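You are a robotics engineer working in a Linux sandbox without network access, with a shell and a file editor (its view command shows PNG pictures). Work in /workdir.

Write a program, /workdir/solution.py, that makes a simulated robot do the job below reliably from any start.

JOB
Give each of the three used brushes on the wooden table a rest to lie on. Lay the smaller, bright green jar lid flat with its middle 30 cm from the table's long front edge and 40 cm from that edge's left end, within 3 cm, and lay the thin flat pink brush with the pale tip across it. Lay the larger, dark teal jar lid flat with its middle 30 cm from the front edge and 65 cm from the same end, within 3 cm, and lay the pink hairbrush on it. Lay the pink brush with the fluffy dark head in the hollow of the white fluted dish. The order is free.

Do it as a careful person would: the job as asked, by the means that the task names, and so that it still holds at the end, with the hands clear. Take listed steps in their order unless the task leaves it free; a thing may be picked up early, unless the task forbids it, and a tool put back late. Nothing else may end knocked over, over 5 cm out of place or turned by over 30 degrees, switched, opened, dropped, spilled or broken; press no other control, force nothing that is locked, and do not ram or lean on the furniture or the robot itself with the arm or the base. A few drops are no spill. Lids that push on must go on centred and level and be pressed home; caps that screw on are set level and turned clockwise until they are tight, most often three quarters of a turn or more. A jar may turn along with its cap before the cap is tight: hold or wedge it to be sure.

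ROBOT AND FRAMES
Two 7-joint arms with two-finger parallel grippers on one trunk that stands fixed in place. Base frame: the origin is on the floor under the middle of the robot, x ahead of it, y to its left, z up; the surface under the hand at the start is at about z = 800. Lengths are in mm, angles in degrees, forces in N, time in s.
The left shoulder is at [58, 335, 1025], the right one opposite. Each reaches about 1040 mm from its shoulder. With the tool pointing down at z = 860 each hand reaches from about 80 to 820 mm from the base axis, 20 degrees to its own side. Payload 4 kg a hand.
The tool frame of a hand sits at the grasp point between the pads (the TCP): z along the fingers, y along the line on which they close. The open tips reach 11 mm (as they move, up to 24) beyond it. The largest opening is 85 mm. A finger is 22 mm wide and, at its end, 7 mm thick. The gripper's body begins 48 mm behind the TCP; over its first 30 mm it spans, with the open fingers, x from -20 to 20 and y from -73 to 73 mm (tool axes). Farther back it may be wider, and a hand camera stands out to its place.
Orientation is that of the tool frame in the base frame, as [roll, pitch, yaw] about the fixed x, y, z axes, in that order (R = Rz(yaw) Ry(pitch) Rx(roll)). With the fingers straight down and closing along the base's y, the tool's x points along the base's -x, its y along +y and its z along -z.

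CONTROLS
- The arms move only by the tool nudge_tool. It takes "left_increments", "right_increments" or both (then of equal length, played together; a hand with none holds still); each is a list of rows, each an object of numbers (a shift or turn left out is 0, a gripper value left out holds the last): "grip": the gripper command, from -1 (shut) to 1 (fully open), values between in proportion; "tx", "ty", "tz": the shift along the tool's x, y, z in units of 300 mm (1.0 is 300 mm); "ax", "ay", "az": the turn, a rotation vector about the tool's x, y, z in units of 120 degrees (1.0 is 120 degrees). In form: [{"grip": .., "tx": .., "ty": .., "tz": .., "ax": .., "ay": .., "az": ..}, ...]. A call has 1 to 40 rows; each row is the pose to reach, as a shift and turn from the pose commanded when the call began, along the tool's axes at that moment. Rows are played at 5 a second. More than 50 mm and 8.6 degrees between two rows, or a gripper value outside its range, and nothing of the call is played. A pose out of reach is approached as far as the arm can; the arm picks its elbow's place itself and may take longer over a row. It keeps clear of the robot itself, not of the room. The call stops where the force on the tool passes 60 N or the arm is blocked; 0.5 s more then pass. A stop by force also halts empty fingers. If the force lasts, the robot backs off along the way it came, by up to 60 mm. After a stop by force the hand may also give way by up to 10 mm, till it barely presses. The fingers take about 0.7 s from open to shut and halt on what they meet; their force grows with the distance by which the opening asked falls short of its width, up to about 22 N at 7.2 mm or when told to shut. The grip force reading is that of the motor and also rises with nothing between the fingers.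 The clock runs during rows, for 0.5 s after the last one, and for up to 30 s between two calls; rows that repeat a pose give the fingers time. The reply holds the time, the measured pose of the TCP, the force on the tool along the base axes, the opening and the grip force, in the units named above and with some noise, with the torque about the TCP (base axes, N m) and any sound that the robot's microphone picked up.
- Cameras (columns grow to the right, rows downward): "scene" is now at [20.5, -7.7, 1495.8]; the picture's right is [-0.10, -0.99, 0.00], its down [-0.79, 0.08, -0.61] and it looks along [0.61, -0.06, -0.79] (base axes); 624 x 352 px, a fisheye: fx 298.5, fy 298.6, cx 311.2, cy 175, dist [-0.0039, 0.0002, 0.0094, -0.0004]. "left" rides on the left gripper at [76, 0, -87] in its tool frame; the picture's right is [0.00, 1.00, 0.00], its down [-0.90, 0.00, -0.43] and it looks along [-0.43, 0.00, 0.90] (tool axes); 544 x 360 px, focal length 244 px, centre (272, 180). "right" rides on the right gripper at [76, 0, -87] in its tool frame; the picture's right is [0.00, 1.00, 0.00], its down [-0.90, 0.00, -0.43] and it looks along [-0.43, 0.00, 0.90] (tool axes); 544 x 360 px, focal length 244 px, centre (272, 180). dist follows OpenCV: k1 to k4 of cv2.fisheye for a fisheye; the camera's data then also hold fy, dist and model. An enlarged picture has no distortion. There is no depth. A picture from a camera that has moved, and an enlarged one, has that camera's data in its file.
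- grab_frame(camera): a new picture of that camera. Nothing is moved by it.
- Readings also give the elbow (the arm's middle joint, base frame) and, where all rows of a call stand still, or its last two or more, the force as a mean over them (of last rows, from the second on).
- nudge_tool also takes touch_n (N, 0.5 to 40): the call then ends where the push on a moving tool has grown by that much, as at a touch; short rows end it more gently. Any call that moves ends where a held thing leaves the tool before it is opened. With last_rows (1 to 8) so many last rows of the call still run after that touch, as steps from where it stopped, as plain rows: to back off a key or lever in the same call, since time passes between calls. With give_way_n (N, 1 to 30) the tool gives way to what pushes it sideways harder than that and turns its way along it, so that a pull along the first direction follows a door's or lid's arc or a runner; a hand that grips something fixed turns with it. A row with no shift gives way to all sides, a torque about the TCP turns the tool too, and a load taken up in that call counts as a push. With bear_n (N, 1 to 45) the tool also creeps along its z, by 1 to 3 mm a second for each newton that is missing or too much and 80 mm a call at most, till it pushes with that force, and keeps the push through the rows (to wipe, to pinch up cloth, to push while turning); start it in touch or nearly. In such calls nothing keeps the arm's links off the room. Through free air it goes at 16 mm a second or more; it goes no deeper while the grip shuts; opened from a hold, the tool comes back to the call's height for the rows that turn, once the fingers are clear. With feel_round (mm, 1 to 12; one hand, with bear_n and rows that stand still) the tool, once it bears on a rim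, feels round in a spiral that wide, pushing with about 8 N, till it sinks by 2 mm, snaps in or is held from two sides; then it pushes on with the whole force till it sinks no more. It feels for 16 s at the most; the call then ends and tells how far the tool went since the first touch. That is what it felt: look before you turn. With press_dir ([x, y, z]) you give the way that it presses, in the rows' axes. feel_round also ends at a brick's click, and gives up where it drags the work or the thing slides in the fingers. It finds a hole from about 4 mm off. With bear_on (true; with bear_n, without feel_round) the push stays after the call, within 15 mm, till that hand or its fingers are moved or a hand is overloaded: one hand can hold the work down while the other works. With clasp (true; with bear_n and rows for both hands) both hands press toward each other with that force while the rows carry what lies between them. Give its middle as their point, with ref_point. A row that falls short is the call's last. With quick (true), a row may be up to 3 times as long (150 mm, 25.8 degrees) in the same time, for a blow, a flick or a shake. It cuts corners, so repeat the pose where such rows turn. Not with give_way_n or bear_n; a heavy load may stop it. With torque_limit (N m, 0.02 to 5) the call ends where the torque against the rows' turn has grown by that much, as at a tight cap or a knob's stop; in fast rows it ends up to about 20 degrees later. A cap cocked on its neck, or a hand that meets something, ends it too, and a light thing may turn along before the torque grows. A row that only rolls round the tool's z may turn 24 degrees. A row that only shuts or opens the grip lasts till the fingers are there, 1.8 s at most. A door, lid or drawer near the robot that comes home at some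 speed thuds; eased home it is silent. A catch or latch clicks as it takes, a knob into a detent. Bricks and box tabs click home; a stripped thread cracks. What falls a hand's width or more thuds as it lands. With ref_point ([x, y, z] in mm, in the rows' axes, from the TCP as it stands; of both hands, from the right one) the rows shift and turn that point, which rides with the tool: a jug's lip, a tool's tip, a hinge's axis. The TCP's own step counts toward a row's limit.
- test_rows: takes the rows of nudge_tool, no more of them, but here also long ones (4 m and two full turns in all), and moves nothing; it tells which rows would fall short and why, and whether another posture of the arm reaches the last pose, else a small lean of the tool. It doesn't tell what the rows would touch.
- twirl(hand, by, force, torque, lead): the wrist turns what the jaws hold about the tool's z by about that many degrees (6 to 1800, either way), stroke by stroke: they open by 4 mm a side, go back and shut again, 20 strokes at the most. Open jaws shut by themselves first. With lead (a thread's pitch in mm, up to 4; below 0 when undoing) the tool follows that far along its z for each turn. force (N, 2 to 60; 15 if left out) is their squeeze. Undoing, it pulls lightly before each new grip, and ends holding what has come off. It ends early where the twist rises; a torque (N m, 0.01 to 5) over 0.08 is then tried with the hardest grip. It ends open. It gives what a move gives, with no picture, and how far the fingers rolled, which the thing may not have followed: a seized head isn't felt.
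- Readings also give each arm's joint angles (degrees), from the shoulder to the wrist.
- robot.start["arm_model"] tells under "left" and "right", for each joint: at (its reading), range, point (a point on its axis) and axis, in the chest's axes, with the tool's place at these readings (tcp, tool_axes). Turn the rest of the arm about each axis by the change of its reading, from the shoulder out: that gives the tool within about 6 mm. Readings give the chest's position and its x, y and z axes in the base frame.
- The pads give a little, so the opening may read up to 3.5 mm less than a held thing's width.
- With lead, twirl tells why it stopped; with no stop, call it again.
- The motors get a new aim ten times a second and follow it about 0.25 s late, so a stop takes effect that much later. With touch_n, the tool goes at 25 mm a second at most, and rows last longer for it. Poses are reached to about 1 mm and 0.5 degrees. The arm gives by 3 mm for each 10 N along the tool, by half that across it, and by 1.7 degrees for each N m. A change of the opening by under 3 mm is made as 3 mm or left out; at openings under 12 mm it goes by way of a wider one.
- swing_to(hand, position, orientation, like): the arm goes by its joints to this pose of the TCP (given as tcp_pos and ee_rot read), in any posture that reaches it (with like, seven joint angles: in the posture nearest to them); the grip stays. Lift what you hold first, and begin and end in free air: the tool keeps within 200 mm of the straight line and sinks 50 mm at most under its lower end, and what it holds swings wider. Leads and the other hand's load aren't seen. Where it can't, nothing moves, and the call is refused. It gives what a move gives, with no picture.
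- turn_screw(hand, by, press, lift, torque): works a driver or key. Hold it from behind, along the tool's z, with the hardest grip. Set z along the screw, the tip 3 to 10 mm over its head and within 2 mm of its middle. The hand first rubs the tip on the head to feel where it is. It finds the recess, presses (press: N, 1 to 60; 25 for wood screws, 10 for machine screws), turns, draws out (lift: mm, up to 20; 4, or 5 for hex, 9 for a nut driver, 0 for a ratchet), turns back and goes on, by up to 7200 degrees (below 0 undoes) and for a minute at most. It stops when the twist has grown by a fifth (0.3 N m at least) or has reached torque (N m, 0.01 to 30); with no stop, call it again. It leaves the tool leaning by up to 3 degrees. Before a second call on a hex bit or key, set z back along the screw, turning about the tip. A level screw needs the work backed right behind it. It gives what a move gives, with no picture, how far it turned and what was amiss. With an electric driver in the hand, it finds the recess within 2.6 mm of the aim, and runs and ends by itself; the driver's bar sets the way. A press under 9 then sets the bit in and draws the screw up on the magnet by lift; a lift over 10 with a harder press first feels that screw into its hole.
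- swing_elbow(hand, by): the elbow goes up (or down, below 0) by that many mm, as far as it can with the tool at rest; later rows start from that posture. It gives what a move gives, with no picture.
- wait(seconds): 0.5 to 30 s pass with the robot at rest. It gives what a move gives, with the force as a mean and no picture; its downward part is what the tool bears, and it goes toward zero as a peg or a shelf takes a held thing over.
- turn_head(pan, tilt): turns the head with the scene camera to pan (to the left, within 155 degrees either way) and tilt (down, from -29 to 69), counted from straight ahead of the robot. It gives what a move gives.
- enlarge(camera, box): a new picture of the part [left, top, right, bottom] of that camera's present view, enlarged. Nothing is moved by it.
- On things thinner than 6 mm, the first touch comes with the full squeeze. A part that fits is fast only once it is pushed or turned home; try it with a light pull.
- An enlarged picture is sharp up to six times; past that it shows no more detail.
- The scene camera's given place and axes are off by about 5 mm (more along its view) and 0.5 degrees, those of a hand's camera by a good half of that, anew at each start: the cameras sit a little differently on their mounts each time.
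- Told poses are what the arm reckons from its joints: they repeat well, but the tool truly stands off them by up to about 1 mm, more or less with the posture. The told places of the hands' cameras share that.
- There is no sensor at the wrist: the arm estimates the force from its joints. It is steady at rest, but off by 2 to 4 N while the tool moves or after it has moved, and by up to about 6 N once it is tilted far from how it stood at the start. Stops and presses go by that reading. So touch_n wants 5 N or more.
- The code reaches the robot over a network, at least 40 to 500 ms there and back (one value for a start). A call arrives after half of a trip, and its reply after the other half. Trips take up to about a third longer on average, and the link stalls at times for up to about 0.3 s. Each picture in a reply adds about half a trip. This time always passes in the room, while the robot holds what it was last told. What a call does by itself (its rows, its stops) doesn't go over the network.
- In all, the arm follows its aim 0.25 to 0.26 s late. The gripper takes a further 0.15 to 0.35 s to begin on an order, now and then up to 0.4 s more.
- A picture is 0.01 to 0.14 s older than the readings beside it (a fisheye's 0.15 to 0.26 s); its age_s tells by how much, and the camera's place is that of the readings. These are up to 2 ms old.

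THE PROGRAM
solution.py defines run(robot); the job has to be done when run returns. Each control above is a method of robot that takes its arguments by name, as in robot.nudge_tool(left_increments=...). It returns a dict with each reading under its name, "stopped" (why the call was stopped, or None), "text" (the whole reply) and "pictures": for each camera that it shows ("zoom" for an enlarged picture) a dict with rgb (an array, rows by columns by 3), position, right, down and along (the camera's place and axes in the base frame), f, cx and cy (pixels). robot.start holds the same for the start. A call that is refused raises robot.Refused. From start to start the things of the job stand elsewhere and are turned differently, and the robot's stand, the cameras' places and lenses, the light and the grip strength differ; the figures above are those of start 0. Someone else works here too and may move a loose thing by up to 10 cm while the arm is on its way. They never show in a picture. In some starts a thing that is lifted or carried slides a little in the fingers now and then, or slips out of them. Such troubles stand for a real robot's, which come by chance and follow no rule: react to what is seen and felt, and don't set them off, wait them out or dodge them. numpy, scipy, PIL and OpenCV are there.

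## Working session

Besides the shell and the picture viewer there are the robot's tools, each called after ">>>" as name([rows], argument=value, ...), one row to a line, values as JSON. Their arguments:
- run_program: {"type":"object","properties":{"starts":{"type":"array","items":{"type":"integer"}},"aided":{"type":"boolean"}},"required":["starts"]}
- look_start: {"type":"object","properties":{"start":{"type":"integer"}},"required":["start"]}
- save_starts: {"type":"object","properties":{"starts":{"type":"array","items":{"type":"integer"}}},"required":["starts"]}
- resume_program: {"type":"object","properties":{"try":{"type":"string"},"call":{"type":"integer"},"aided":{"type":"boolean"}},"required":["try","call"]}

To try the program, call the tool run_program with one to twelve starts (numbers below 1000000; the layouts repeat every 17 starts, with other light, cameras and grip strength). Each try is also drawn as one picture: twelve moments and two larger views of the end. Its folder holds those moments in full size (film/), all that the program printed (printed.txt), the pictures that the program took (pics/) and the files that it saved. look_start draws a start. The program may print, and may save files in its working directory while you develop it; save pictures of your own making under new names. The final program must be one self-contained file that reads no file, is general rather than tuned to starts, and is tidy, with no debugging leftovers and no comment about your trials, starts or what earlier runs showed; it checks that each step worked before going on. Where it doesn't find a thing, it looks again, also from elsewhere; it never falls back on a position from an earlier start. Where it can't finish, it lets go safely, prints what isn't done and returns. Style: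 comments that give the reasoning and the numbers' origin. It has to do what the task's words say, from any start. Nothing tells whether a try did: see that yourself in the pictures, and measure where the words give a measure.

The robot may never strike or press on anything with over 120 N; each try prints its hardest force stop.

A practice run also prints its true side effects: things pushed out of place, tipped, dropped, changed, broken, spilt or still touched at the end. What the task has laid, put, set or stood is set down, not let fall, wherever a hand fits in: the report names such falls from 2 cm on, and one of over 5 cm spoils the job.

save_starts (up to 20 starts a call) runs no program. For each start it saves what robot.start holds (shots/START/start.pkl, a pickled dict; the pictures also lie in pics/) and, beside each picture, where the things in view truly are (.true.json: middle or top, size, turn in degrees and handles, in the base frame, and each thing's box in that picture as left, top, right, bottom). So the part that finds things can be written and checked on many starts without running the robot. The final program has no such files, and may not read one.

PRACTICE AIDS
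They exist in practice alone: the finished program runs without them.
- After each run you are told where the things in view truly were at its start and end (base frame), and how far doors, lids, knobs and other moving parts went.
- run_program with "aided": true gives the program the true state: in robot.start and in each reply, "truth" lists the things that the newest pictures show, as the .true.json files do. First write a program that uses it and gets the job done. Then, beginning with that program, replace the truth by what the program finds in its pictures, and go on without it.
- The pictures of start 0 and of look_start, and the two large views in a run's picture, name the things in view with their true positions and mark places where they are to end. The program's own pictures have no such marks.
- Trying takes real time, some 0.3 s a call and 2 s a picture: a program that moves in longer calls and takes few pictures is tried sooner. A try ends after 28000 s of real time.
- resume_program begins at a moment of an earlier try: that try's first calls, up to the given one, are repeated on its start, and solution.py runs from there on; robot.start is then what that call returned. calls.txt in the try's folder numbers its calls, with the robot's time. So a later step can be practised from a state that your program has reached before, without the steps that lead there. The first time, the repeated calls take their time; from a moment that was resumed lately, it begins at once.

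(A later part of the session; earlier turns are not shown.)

View /workdir/pics/m0.png

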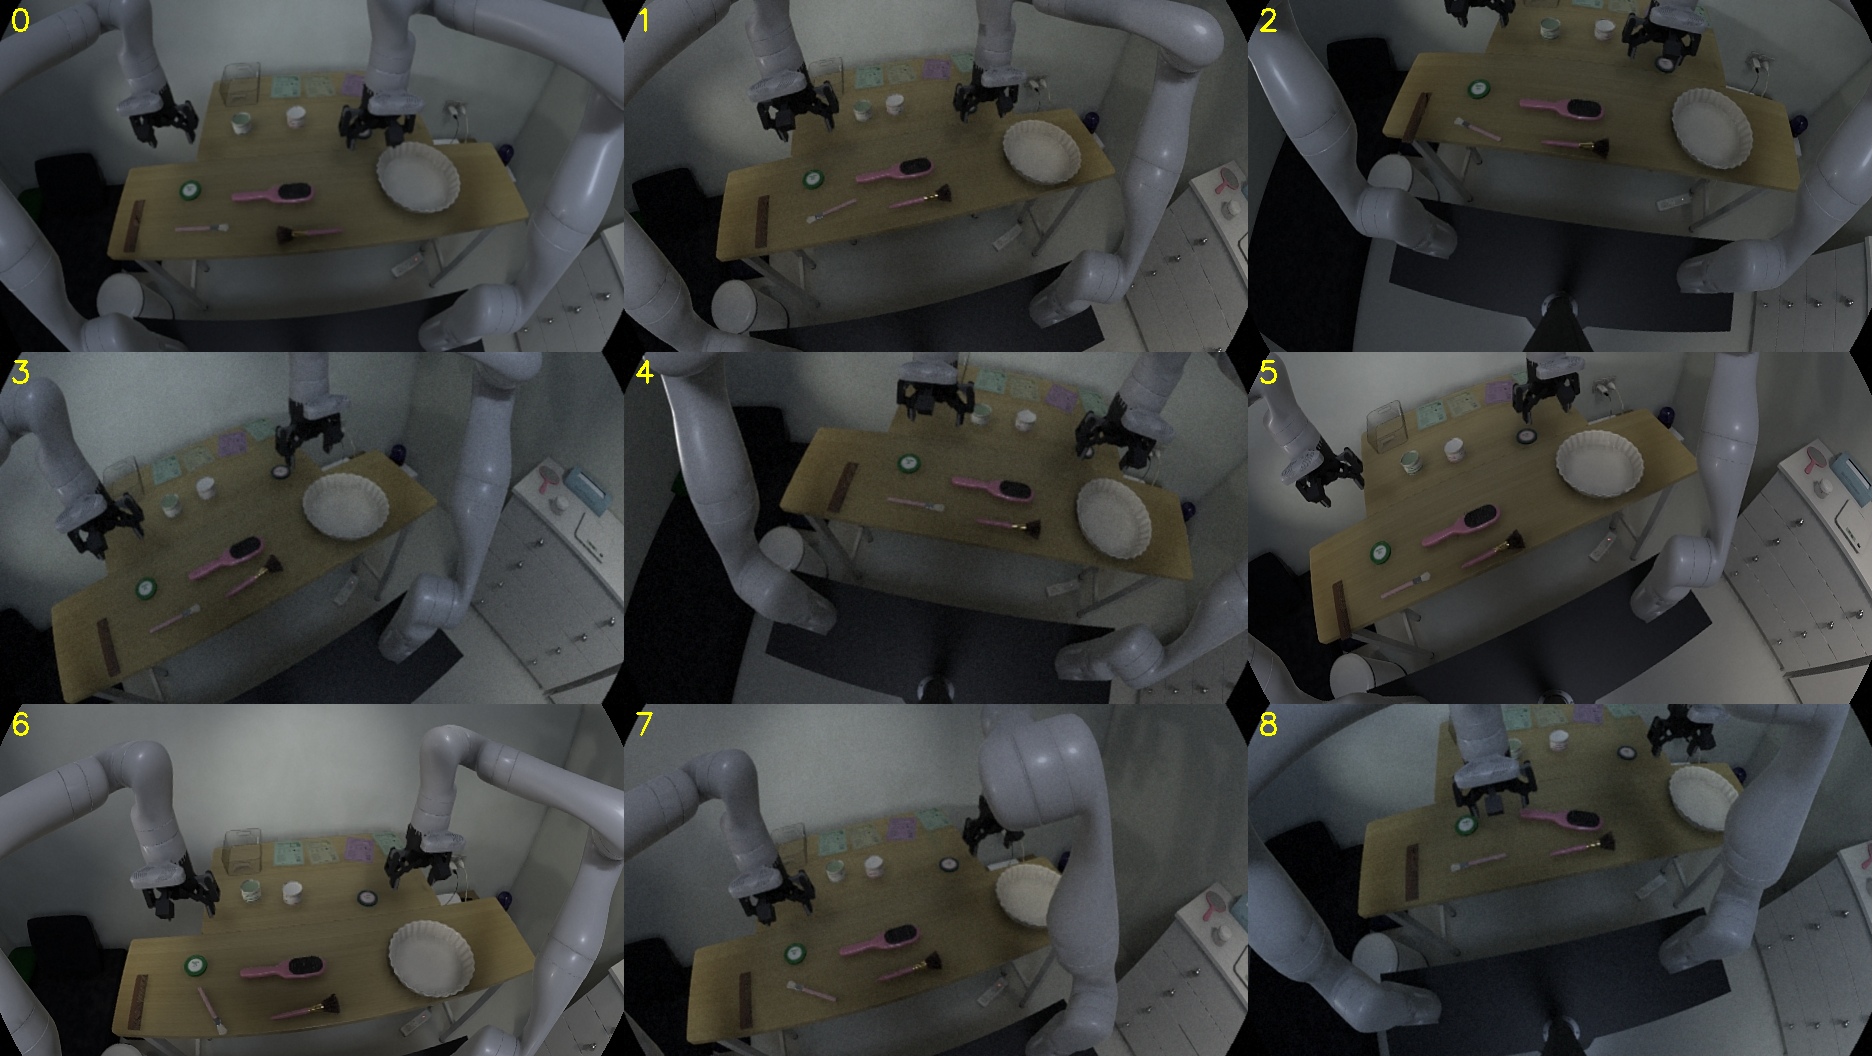

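View /workdir/pics/m1.png

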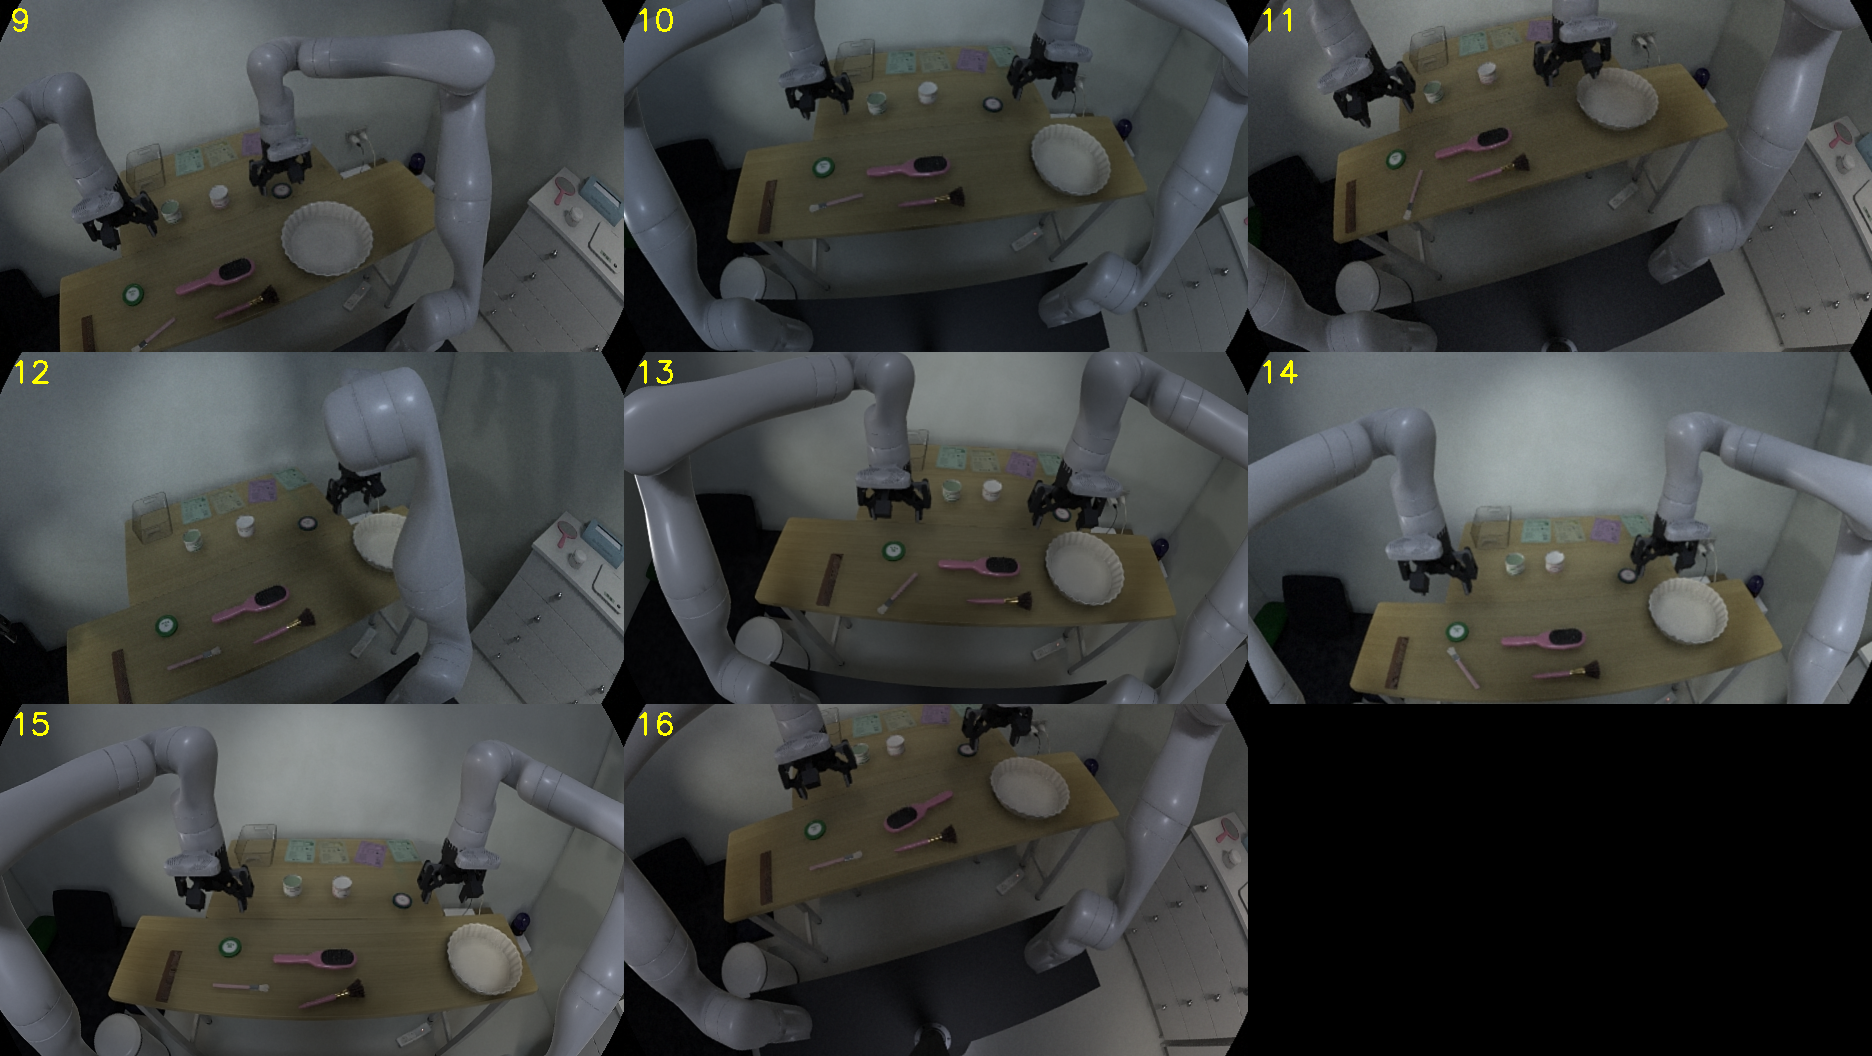

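```bash
mkdir -p /workdir/dev; cd /workdir; cat > solution.py <<'EOF'
import numpy as np, pickle, time
from scipy.spatial.transform import Rotation as Rot

def Rdown(yaw, lean=0):
    return Rot.from_euler('z',yaw,degrees=True).as_matrix() @ Rot.from_euler('y',lean,degrees=True).as_matrix() @ np.diag([-1.,1,-1])

class B:
    def __init__(s, robot):
        s.r=robot; s.last=robot.start
    def pose(s,h):
        return np.array(s.last[h+'_tcp_pos']), Rot.from_euler('xyz',s.last[h+'_ee_rot'],degrees=True).as_matrix()
    def move(s,h,p,R,grip=None,**kw):
        p0,R0=s.pose(h)
        d=R0.T@(np.array(p)-p0); rv=Rot.from_matrix(R0.T@R).as_rotvec(degrees=True)
        n=int(max(1,np.ceil(np.linalg.norm(d)/40),np.ceil(np.linalg.norm(rv)/8)))
        rows=[]
        for i in list(range(1,n+1))+[n]:
            a=d*i/n/300; b=rv*i/n/120
            row=dict(tx=a[0],ty=a[1],tz=a[2],ax=b[0],ay=b[1],az=b[2])
            if grip is not None: row['grip']=grip
            rows.append({k:float(v) for k,v in row.items()})
        t=time.time()
        s.last=s.r.nudge_tool(**{h+'_increments':rows},**kw)
        print('move',h,p,'->',s.last[h+'_tcp_pos'],s.last[h+'_ee_rot'],s.last['stopped'],list(s.last.get('pictures',{})),s.last['time_s'],round(time.time()-t,1))
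        return s.last

def run(robot):
    b=B(robot)
    print(robot.start['truth'])
    r=b.move('left',[520,299,900],Rdown(0))
    print(r['text']); print(r.keys())
    g=robot.grab_frame(camera='left'); print(g['text'], g.keys())
    z=robot.enlarge(camera='left',box=[182,120,362,240]); print(z['text'], {k:(v if k!='rgb' else v.shape) for k,v in z['pictures']['zoom'].items()})
    b.move('left',[420,249,900],Rdown(0))
    robot.grab_frame(camera='left')
    b.move('left',[500,49,920],Rdown(0))
    robot.grab_frame(camera='left')
    b.move('left',[400,-43,900],Rdown(0))
    robot.grab_frame(camera='left')
    b.move('left',[400,500,1000],Rdown(0))
    robot.grab_frame(camera='left')
    b.move('right',[700,-251,900],Rdown(0))
    robot.grab_frame(camera='right')
    z=robot.enlarge(camera='right',box=[182,120,362,240])
    b.move('right',[500,-374,1000],Rdown(0))
    robot.grab_frame(camera='right')
    b.move('right',[400,-600,1060],Rdown(0))
    r=robot.turn_head(pan=0,tilt=50); print(r['text'], r.keys())
    robot.grab_frame(camera='scene')
    z=robot.enlarge(camera='scene',box=[200,150,400,270]); print(z['text'], {k:(v if k!='rgb' else v.shape) for k,v in z['pictures']['zoom'].items()})
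    # side views
    b.move('right',[620,-50,900],Rdown(0,45))
    robot.grab_frame(camera='right')
    b.move('right',[400,-400,1060],Rdown(0))
EOF
```

```text
(no output)
```

>>> run_program(starts=[0], aided=true)

```text
start 0: the program ran to its end; ended at 31 s after 23 calls; force stops 0; side effects: none; picture: runs/002_start0/film.png
truly, at the start (base frame, mm): lid middle [530.0, 299.0, 805.0], turned -90.0 degrees; wooden table top [835.0, -100.0, 800.0], turned -90.0 degrees; flat mask brush middle [400.0, 249.0, 804.0], turned -90.0 degrees; lid middle [720.0, -251.0, 805.0], turned -90.0 degrees; hairbrush middle [491.0, 49.0, 820.0], turned -90.0 degrees; makeup brush middle [363.0, -43.0, 816.0], turned 93.0 degrees; dish top [495.0, -374.0, 807.0], turned 87.0 degrees; pie dish middle [495.0, -374.0, 822.0], turned 87.0 degrees; comb middle [420.0, 469.0, 802.0], turned 0.0 degrees; clay mask jar middle [776.0, 148.0, 825.0], turned 84.0 degrees
truly, at the end (base frame, mm): lid middle [530.0, 299.0, 805.0], turned -90.0 degrees; wooden table top [835.0, -100.0, 800.0], turned -90.0 degrees; flat mask brush middle [400.0, 249.0, 804.0], turned -90.0 degrees; lid middle [720.0, -251.0, 805.0], turned -90.0 degrees; hairbrush middle [491.0, 49.0, 820.0], turned -90.0 degrees; makeup brush middle [363.0, -43.0, 816.0], turned 93.0 degrees; dish top [495.0, -374.0, 807.0], turned 87.0 degrees; comb middle [420.0, 469.0, 802.0], turned 0.0 degrees; pie dish middle [495.0, -374.0, 822.0], turned 87.0 degrees
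300. , 987.6]), 'right': array([ 1.9e-03,  1.0e+00, -5.0e-04]), 'down': array([ 0.9018, -0.0016,  0.4321]), 'along': array([ 0.4321, -0.0013, -0.9018]), 'f': 730.4, 'cx': 272.0, 'cy': 180.0, 'age_s': 0.024, 'rgb': (360, 544, 3)}
move left [420, 249, 900] -> [419.9, 248.8, 900.0] [-180.0, 0.1, 179.9] None [] 3.9 2.0
move left [500, 49, 920] -> [500.9, 49.0, 919.9] [-180.0, -0.1, 179.9] None [] 6.3 3.1
move left [400, -43, 900] -> [400.1, -43.3, 900.1] [180.0, -0.1, -179.7] None [] 8.3 2.3
move left [400, 500, 1000] -> [400.1, 500.9, 999.9] [-179.9, 0.1, -179.7] None [] 12.6 5.4
move right [700, -251, 900] -> [699.5, -250.7, 899.2] [-179.9, -0.1, -179.9] None [] 15.6 3.9
move right [500, -374, 1000] -> [499.4, -373.6, 1000.3] [-179.9, 0.1, -179.9] None [] 18.5 3.0
move right [400, -600, 1060] -> [400.3, -600.1, 1059.4] [179.9, -0.1, 179.7] None [] 21.2 3.4
time_s: 22.5
left_tcp_pos: [400.4, 500.4, 999.6]
left_ee_rot: [-179.9, 0.1, -179.7]
left_force: [-1.1, -1.3, -0.6]
left_ft_torque: [0.16, -0.29, 0.11]
left_gripper_width: 85.1
left_gripper_force: 0.1
left_joint angles: [-76.5, 29.9, -74.3, 99.4, 29.8, 73.9, 175.2]
left_elbow: [98.1, 530.9, 1393.0]
right_tcp_pos: [400.3, -600.3, 1059.4]
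right_ee_rot: [179.9, -0.1, 179.7]
right_force: [-0.2, 1.4, -0.8]
right_ft_torque: [-0.2, 0.08, -0.25]
right_gripper_width: 85.1
right_gripper_force: 0.0
right_joint angles: [-81.7, 46.4, -93.2, 81.5, 46.8, 98.3, 175.3]
right_elbow: [92.1, -628.9, 1320.1]
chest position: [0.0, 0.0, 1024.9]
chest axes: [[1.0, 0.0, 0.0], [0.0, 1.0, 0.0], [0.0, 0.0, 1.0]]
head pan, tilt: [0.1, 50.0] dict_keys(['stopped', 'text', 'time_s', 'left_tcp_pos', 'left_ee_rot', 'left_force', 'left_ft_torque', 'left_gripper_width', 'left_gripper_force', 'left_joint angles', 'left_elbow', 'right_tcp_pos', 'right_ee_rot', 'right_force', 'right_ft_torque', 'right_gripper_width', 'right_gripper_force', 'right_joint angles', 'right_elbow', 'chest position', 'chest axes', 'head pan, tilt', 'truth', 'pictures'])
2.89 times; it has an f, cx and cy of its own {'position': array([2.3300e+01, 1.0000e-01, 1.4991e+03]), 'right': array([ 0.001, -1.   ,  0.   ]), 'down': array([-0.7665, -0.0008, -0.6422]), 'along': array([ 6.422e-01,  6.000e-04, -7.665e-01]), 'f': 862.2, 'cx': 349.6, 'cy': 200.3, 'age_s': 0.238, 'rgb': (624, 624, 3)}
move right [620, -50, 900] -> [561.4, -193.7, 943.3] [179.5, -32.9, -179.8] None [] 27.9 6.8
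move right [400, -400, 1060] -> [399.6, -399.1, 1059.9] [-179.8, 0.1, -179.9] None [] 31.2 4.1
```

```bash
cd /workdir; ls runs/002_start0 runs/002_start0/pics runs/002_start0/film; cat runs/002_start0/calls.txt | cut -c1-200; cut -c1-400 runs/002_start0/printed.txt | head -70
```

```text
runs/002_start0:
calls.txt
film
film.png
pics
printed.txt
solution.py

runs/002_start0/film:
00_0s.png
01_6s.png
02_6s.png
03_13s.png
04_13s.png
05_18s.png
06_18s.png
07_23s.png
08_23s.png
09_28s.png
10_28s.png
11_31s.png

runs/002_start0/pics:
000_left.json
000_left.png
000_right.json
000_right.png
000_scene.json
000_scene.png
002_left.json
002_left.png
003_zoom.json
003_zoom.png
005_left.json
005_left.png
008_left.json
008_left.png
010_left.json
010_left.png
013_left.json
013_left.png
015_right.json
015_right.png
016_zoom.json
016_zoom.png
019_right.json
019_right.png
022_scene.json
022_scene.png
023_zoom.json
023_zoom.png
026_right.json
026_right.png
1 1.8 s nudge_tool
2 2.0 s grab_frame
3 2.3 s enlarge
4 3.9 s nudge_tool
5 4.1 s grab_frame
6 6.3 s nudge_tool
7 6.5 s grab_frame
8 8.3 s nudge_tool
9 8.5 s grab_frame
10 12.6 s nudge_tool
11 12.8 s grab_frame
12 15.6 s nudge_tool
13 15.8 s grab_frame
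14 16.1 s enlarge
15 18.5 s nudge_tool
16 18.7 s grab_frame
17 21.2 s nudge_tool
18 22.5 s turn_head
19 22.7 s grab_frame
20 23.0 s enlarge
21 27.9 s nudge_tool
22 28.1 s grab_frame
23 31.2 s nudge_tool
[{'name': 'lid', 'centre': [530.0, 299.0, 805.0], 'size': [72.0, 72.0, 10.0], 'yaw': -90.0, 'tilt': 0, 'foot_top_z': [800.0, 809.0]}, {'name': 'wooden table', 'top': [835.0, -100.0, 800.0], 'size': [770.0, 510.0], 'yaw': -90.0}, {'name': 'flat mask brush', 'centre': [400.0, 249.0, 804.0], 'size': [155.0, 24.0, 8.0], 'yaw': -90.0, 'tilt': 0, 'foot_top_z': [800.0, 808.0]}, {'name': 'lid', 'centre': 
move left [520, 299, 900] -> [519.6, 299.0, 899.8] [-180.0, -0.1, 179.9] None [] 1.8 2.7
time_s: 1.8
left_tcp_pos: [519.6, 299.0, 899.8]
left_ee_rot: [-180.0, -0.1, 179.9]
left_force: [-0.8, -0.7, -1.6]
left_ft_torque: [0.12, -0.18, 0.04]
left_gripper_width: 85.1
left_gripper_force: 0.1
left_joint angles: [-22.4, 35.8, -41.1, 95.3, 26.5, 59.1, 152.9]
left_elbow: [281.9, 429.0, 1369.1]
right_tcp_pos: [424.3, -177.3, 1061.7]
right_ee_rot: [-179.9, 0.1, -179.9]
right_force: [0.3, -0.1, 0.0]
right_ft_torque: [0.05, 0.05, -0.06]
right_gripper_width: 85.1
right_gripper_force: 0.0
right_joint angles: [-15.4, 18.8, -52.3, 88.7, 15.1, 79.9, 142.1]
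right_elbow: [183.9, -372.1, 1425.0]
left joints allow a turn about the tool's z of: [50.0, -360.0]
chest position: [0.0, 0.0, 1024.9]
chest axes: [[1.0, 0.0, 0.0], [0.0, 1.0, 0.0], [0.0, 0.0, 1.0]]
head pan, tilt: [-5.8, 52.4]
dict_keys(['stopped', 'text', 'time_s', 'left_tcp_pos', 'left_ee_rot', 'left_force', 'left_ft_torque', 'left_gripper_width', 'left_gripper_force', 'left_joint angles', 'left_elbow', 'right_tcp_pos', 'right_ee_rot', 'right_force', 'right_ft_torque', 'right_gripper_width', 'right_gripper_force', 'right_joint angles', 'right_elbow', "left joints allow a turn about the tool's z of", 'chest position', 
taken dict_keys(['stopped', 'text', 'taken', 'truth', 'pictures'])
3.00 times; it has an f, cx and cy of its own {'position': array([443.2, 300. , 987.6]), 'right': array([ 1.9e-03,  1.0e+00, -5.0e-04]), 'down': array([ 0.9018, -0.0016,  0.4321]), 'along': array([ 0.4321, -0.0013, -0.9018]), 'f': 730.4, 'cx': 272.0, 'cy': 180.0, 'age_s': 0.024, 'rgb': (360, 544, 3)}
move left [420, 249, 900] -> [419.9, 248.8, 900.0] [-180.0, 0.1, 179.9] None [] 3.9 2.0
move left [500, 49, 920] -> [500.9, 49.0, 919.9] [-180.0, -0.1, 179.9] None [] 6.3 3.1
move left [400, -43, 900] -> [400.1, -43.3, 900.1] [180.0, -0.1, -179.7] None [] 8.3 2.3
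move left [400, 500, 1000] -> [400.1, 500.9, 999.9] [-179.9, 0.1, -179.7] None [] 12.6 5.4
move right [700, -251, 900] -> [699.5, -250.7, 899.2] [-179.9, -0.1, -179.9] None [] 15.6 3.9
move right [500, -374, 1000] -> [499.4, -373.6, 1000.3] [-179.9, 0.1, -179.9] None [] 18.5 3.0
move right [400, -600, 1060] -> [400.3, -600.1, 1059.4] [179.9, -0.1, 179.7] None [] 21.2 3.4
time_s: 22.5
left_tcp_pos: [400.4, 500.4, 999.6]
left_ee_rot: [-179.9, 0.1, -179.7]
left_force: [-1.1, -1.3, -0.6]
left_ft_torque: [0.16, -0.29, 0.11]
left_gripper_width: 85.1
left_gripper_force: 0.1
left_joint angles: [-76.5, 29.9, -74.3, 99.4, 29.8, 73.9, 175.2]
left_elbow: [98.1, 530.9, 1393.0]
right_tcp_pos: [400.3, -600.3, 1059.4]
right_ee_rot: [179.9, -0.1, 179.7]
right_force: [-0.2, 1.4, -0.8]
right_ft_torque: [-0.2, 0.08, -0.25]
right_gripper_width: 85.1
right_gripper_force: 0.0
right_joint angles: [-81.7, 46.4, -93.2, 81.5, 46.8, 98.3, 175.3]
right_elbow: [92.1, -628.9, 1320.1]
chest position: [0.0, 0.0, 1024.9]
chest axes: [[1.0, 0.0, 0.0], [0.0, 1.0, 0.0], [0.0, 0.0, 1.0]]
head pan, tilt: [0.1, 50.0] dict_keys(['stopped', 'text', 'time_s', 'left_tcp_pos', 'left_ee_rot', 'left_force', 'left_ft_torque', 'left_gripper_width', 'left_gripper_force', 'left_joint angles', 'left_elbow', 'right_tcp_pos', 'right_ee_rot', 'right_force', 'right_ft_torque', 'right_gripper_width', 'right_gripper_force', 'right_joint angles', 'right_elbow', 'chest position', 'chest axes', 'head pa
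2.89 times; it has an f, cx and cy of its own {'position': array([2.3300e+01, 1.0000e-01, 1.4991e+03]), 'right': array([ 0.001, -1.   ,  0.   ]), 'down': array([-0.7665, -0.0008, -0.6422]), 'along': array([ 6.422e-01,  6.000e-04, -7.665e-01]), 'f': 862.2, 'cx': 349.6, 'cy': 200.3, 'age_s': 0.238, 'rgb': (624, 624, 3)}
move right [620, -50, 900] -> [561.4, -193.7, 943.3] [179.5, -32.9, -179.8] None [] 27.9 6.8
move right [400, -400, 1060] -> [399.6, -399.1, 1059.9] [-179.8, 0.1, -179.9] None [] 31.2 4.1
```

View /workdir/runs/002_start0/film.png

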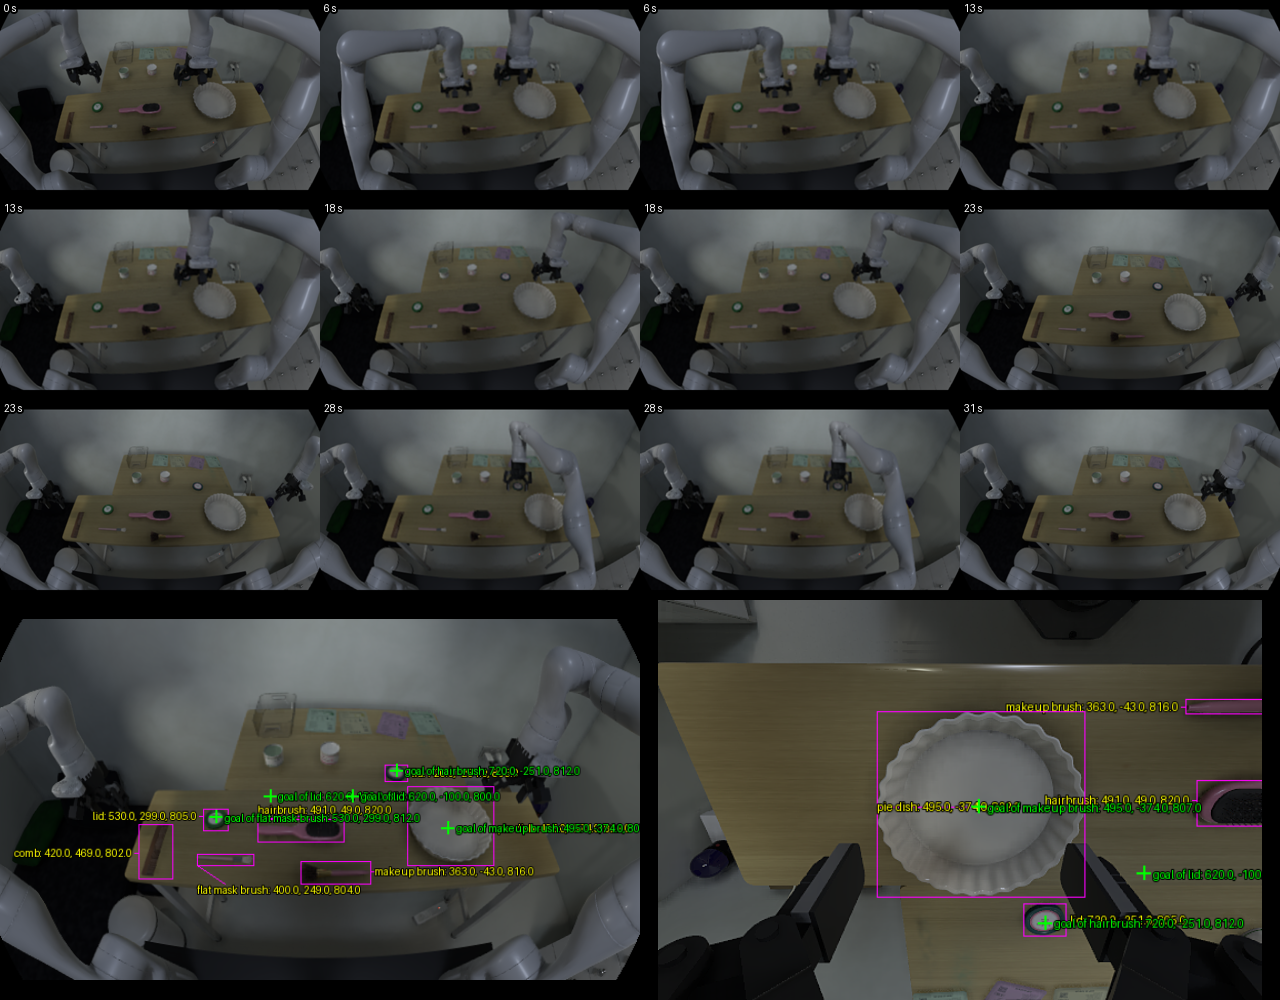

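```bash
cd /workdir; cat > dev/mont.py <<'EOF'
import cv2,numpy as np,sys
def mont(files,out,cols=3,gain=1.6,size=(544,360),label=True):
    ims=[]
    for f in files:
        im=cv2.imread(f) if isinstance(f,str) else f
        s=min(size[0]/im.shape[1],size[1]/im.shape[0])
        im=cv2.resize(im,None,fx=s,fy=s,interpolation=cv2.INTER_AREA if s<1 else cv2.INTER_CUBIC)
        c=np.zeros((size[1],size[0],3),np.uint8); c[:im.shape[0],:im.shape[1]]=np.clip(im*float(gain),0,255)[:size[1],:size[0]]
        if label and isinstance(f,str): cv2.putText(c,'/'.join(f.split('/')[-3::2]),(4,14),0,.45,(0,255,255),1)
        ims.append(c)
    while len(ims)%cols: ims.append(ims[0]*0)
    cv2.imwrite(out,np.vstack([np.hstack(ims[i:i+cols]) for i in range(0,len(ims),cols)]))
if __name__=='__main__':
    mont(sys.argv[3:],sys.argv[1],int(sys.argv[2]))
EOF
P=runs/002_start0/pics; python3 dev/mont.py pics/a.png 3 $P/002_left.png $P/003_zoom.png $P/005_left.png $P/008_left.png $P/010_left.png $P/013_left.png $P/015_right.png $P/016_zoom.png $P/019_right.png $P/022_scene.png $P/023_zoom.png $P/026_right.png
```

```text
(no output)
```

View /workdir/pics/a.png

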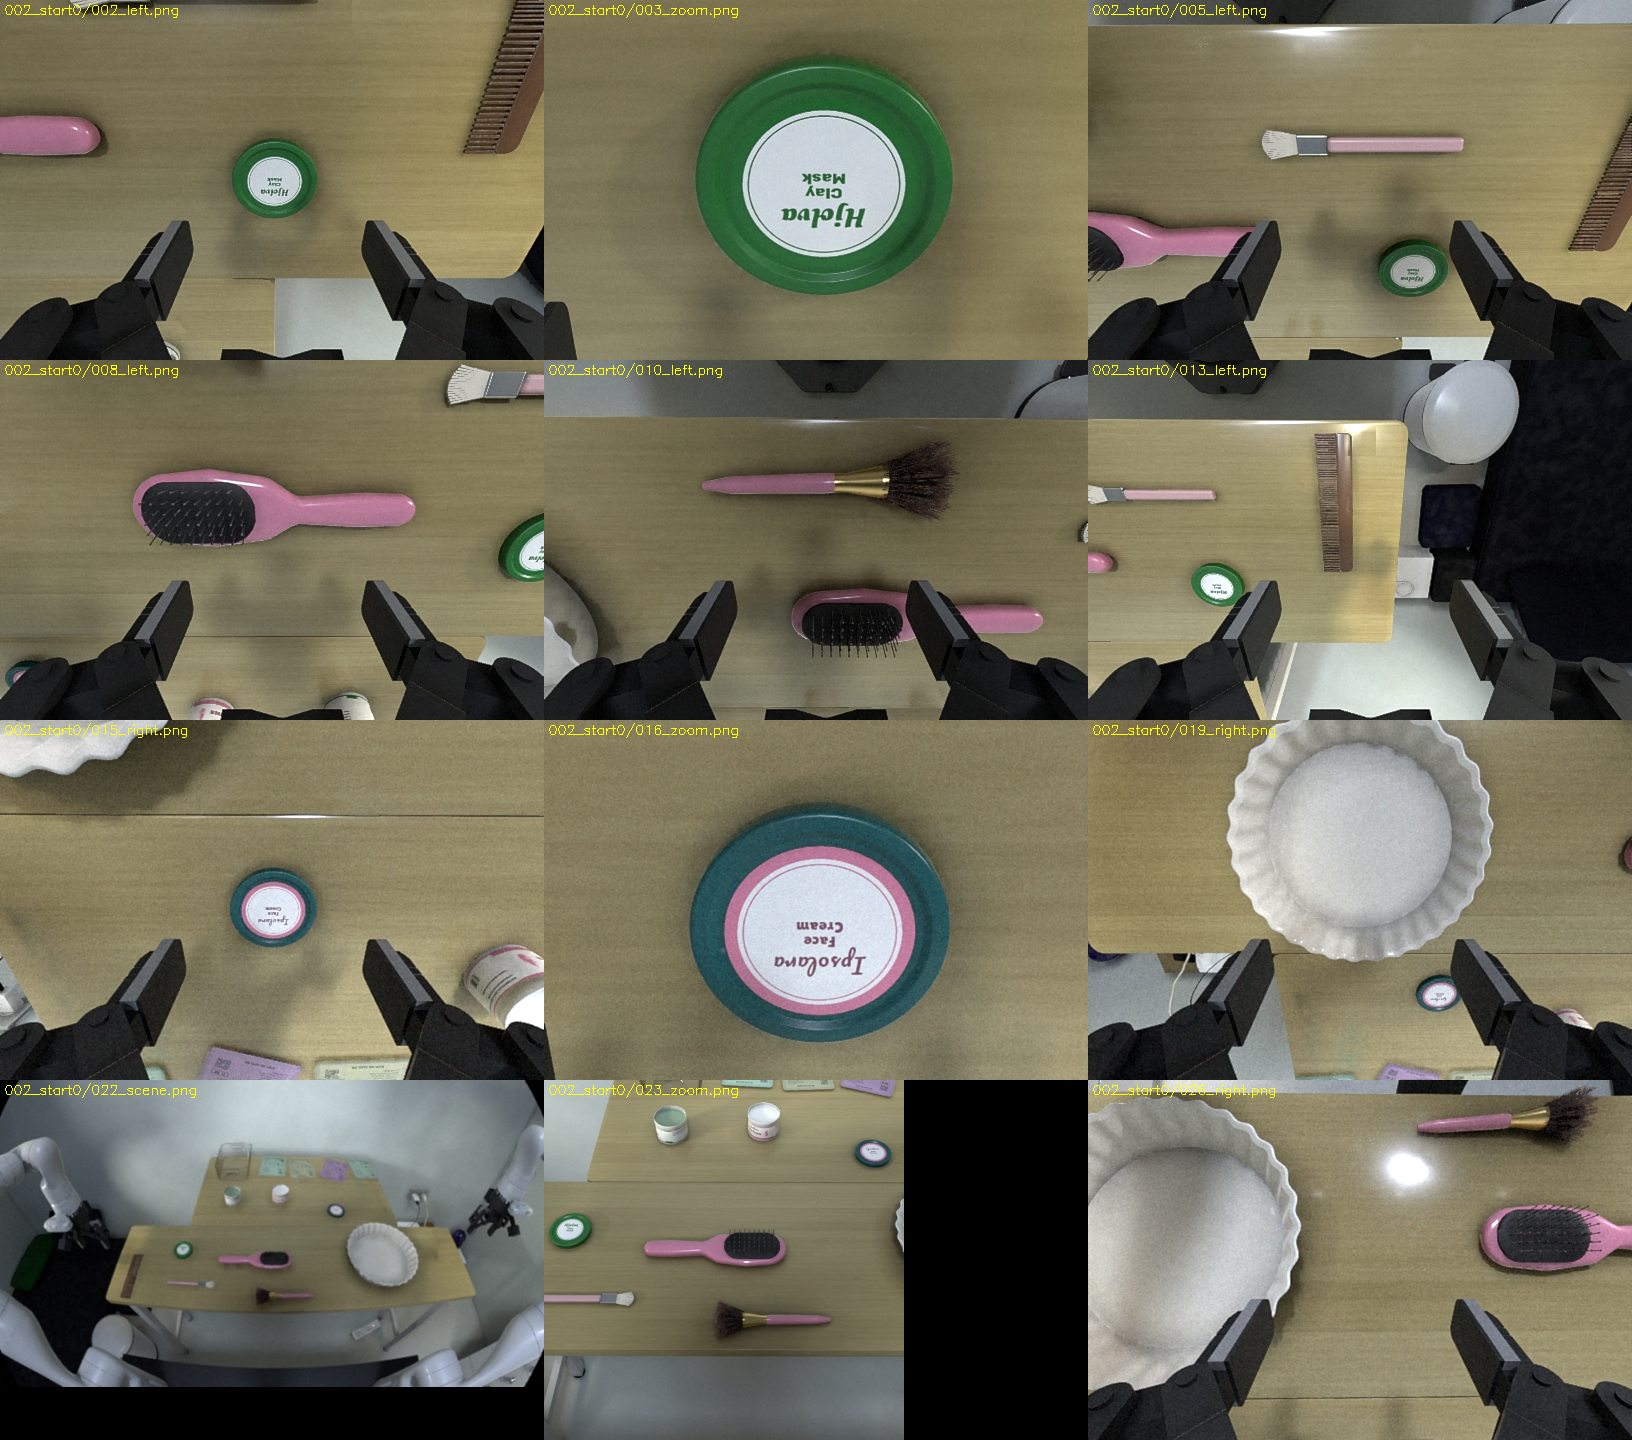

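```bash
cd /workdir; cat > dev/util.py <<'EOF'
import cv2,numpy as np,json
def load(path):
    d=json.load(open(path[:-4]+'.json'))
    d={k:(np.array(v,float) if isinstance(v,list) else v) for k,v in d.items()}
    d['rgb']=cv2.imread(path)[:,:,::-1].copy()
    return d
def project(pic,P):
    d=np.asarray(P,float)-pic['position']
    x,y,z=d@pic['right'],d@pic['down'],d@pic['along']
    if pic.get('model')=='fisheye':
        r=np.hypot(x,y)+1e-9; t=np.arctan2(r,z); k=pic['dist']
        td=t*(1+k[0]*t**2+k[1]*t**4+k[2]*t**6+k[3]*t**8)
        return np.stack([pic['cx']+pic['f']*td*x/r,pic['cy']+pic['fy']*td*y/r],-1)
    z=np.where(z>1,z,1e-6)
    return np.stack([pic['cx']+pic['f']*x/z,pic['cy']+pic['f']*y/z],-1)
def ortho(pic,c,half,z,res):
    xs=c[0]+np.arange(half[0],-half[0],-res); ys=c[1]+np.arange(half[1],-half[1],-res)
    X,Y=np.meshgrid(xs,ys,indexing='ij')
    uv=project(pic,np.stack([X,Y,np.full_like(X,z)],-1)).astype(np.float32)-0.5
    return cv2.remap(pic['rgb'],uv[...,0],uv[...,1],cv2.INTER_CUBIC)
def grid(im,c,half,res,step=20,gain=1.6):
    im=np.clip(im[:,:,::-1]*gain,0,255).astype(np.uint8).copy()
    for x in np.arange(np.ceil((c[0]-half[0])/step)*step,c[0]+half[0],step):
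        r=int(round((c[0]+half[0]-x)/res)); cv2.line(im,(0,r),(12,r),(0,255,255)); cv2.putText(im,'%d'%x,(14,r+4),0,.35,(0,255,255))
        for y in np.arange(np.ceil((c[1]-half[1])/step)*step,c[1]+half[1],step):
            q=int(round((c[1]+half[1]-y)/res)); cv2.circle(im,(q,r),1,(255,255,0),-1)
    for y in np.arange(np.ceil((c[1]-half[1])/step)*step,c[1]+half[1],step):
        q=int(round((c[1]+half[1]-y)/res)); cv2.putText(im,'%d'%y,(q-10,12),0,.35,(0,255,255))
    return im
EOF
cat > dev/o1.py <<'EOF'
from util import *
P='../runs/002_start0/pics/'
o=[]
for f,c,z in [('005_left',(400,249),806),('008_left',(491,49),815),('010_left',(363,-43),810),('002_left',(530,299),809),('013_left',(380,480),800),('015_right',(720,-251),809)]:
    half=(65,135)
    o.append(grid(ortho(load(P+f+'.png'),c,half,z,1/3),c,half,1/3))
cv2.imwrite('../pics/a.png',np.vstack([np.hstack(o[i:i+2]) for i in (0,2,4)]))
EOF
cd dev; python3 o1.py
```

```text
(no output)
```

View /workdir/pics/a.png

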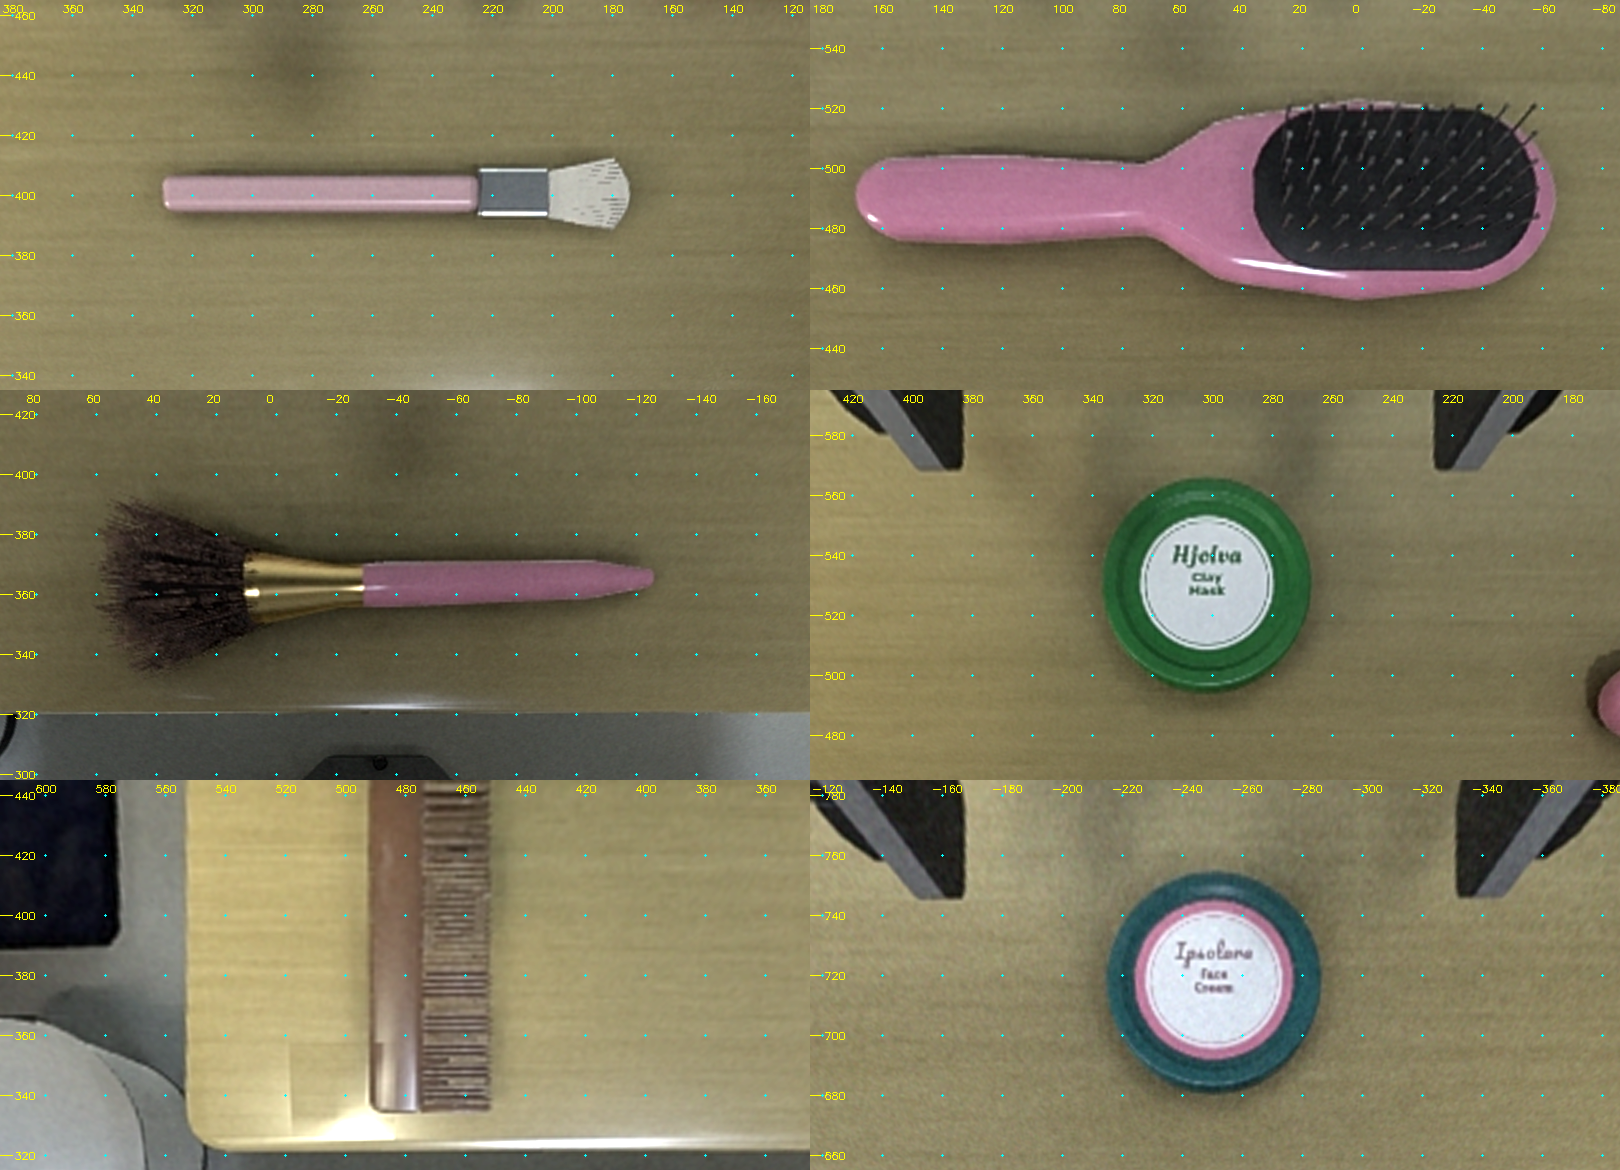

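```bash
cd /workdir; cat > solution.py <<'EOF'
import numpy as np, pickle, time
from scipy.spatial.transform import Rotation as Rot

def Rdown(yaw, lean=0):
    return Rot.from_euler('z',yaw,degrees=True).as_matrix() @ Rot.from_euler('y',lean,degrees=True).as_matrix() @ np.diag([-1.,1,-1])

class B:
    def __init__(s, robot):
        s.r=robot; s.last=robot.start
    def pose(s,h):
        return np.array(s.last[h+'_tcp_pos']), Rot.from_euler('xyz',s.last[h+'_ee_rot'],degrees=True).as_matrix()
    def move(s,h,p,R,grip=None,step=40,hold=1,**kw):
        p0,R0=s.pose(h)
        d=R0.T@(np.array(p)-p0); rv=Rot.from_matrix(R0.T@R).as_rotvec(degrees=True)
        n=int(max(1,np.ceil(np.linalg.norm(d)/step),np.ceil(np.linalg.norm(rv)/8)))
        rows=[]
        for i in list(range(1,n+1))+[n]*hold:
            a=d*i/n/300; b=rv*i/n/120
            row=dict(tx=a[0],ty=a[1],tz=a[2],ax=b[0],ay=b[1],az=b[2])
            if grip is not None: row['grip']=grip
            rows.append({k:float(v) for k,v in row.items()})
        s.last=L=s.r.nudge_tool(**{h+'_increments':rows},**kw)
        print('move',h,p,'->',L[h+'_tcp_pos'],L[h+'_ee_rot'],L['stopped'],L[h+'_force'],L[h+'_gripper_width'],L[h+'_gripper_force'],L[h+'_joint angles'],L['time_s'])
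        return s.last

def run(robot):
    b=B(robot)
    b.move('right',[350,-600,1060],Rdown(-60))
    b.move('left',[600,150,860],Rdown(0))
    for g,z in [(1,820),(.7,826),(.4,830),(0,832),(-.4,833),(-.7,833)]:
        b.move('left',[600,150,z],Rdown(0),grip=g,hold=3)
        r=b.move('left',[600,150,z-14],Rdown(0),step=1,touch_n=6)
        if g==1: print(r['text'])
        b.last=L=robot.wait(seconds=0.5); print('   rest',L['left_tcp_pos'],L['left_force'])
        b.move('left',[600,150,845],Rdown(0))
    b.move('left',[600,150,900],Rdown(0),grip=1,hold=3)
    robot.grab_frame(camera='left')
    # oblique views: camera looks 25 deg ahead; lean adds to it
    b.move('left',[400,100,900],Rdown(0))
    b.move('left',[400,49,870],Rdown(0,-25))
    robot.grab_frame(camera='left')
    b.move('left',[300,-43,900],Rdown(0,-10))
    b.move('left',[300,-43,860],Rdown(0,-35))
    robot.grab_frame(camera='left')
    robot.enlarge(camera='left',box=[136,90,408,270])
    b.move('left',[300,-43,920],Rdown(0,0))
    b.move('left',[490,30,920],Rdown(90,0))
    robot.grab_frame(camera='left')
    b.move('left',[400,249,900],Rdown(90,0))
    robot.grab_frame(camera='left')
    b.move('left',[400,249,900],Rdown(180,0))
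    b.move('left',[400,249,900],Rdown(270,0))
    robot.grab_frame(camera='left')
    b.move('left',[400,400,1000],Rdown(150,0))
    b.move('left',[350,600,1060],Rdown(60,0))
    print(robot.test_rows(right_increments=[dict(tx=-1.0),dict(tx=-2.0)]))
    robot.turn_head(pan=0,tilt=55)
    robot.grab_frame(camera='scene')
    for box in ([100,60,340,300],[284,60,524,300],[112,0,512,352]):
        z=robot.enlarge(camera='scene',box=box); print(z['text'], {k:(v if k!='rgb' else v.shape) for k,v in z['pictures']['zoom'].items()})
EOF
```

```text
(no output)
```

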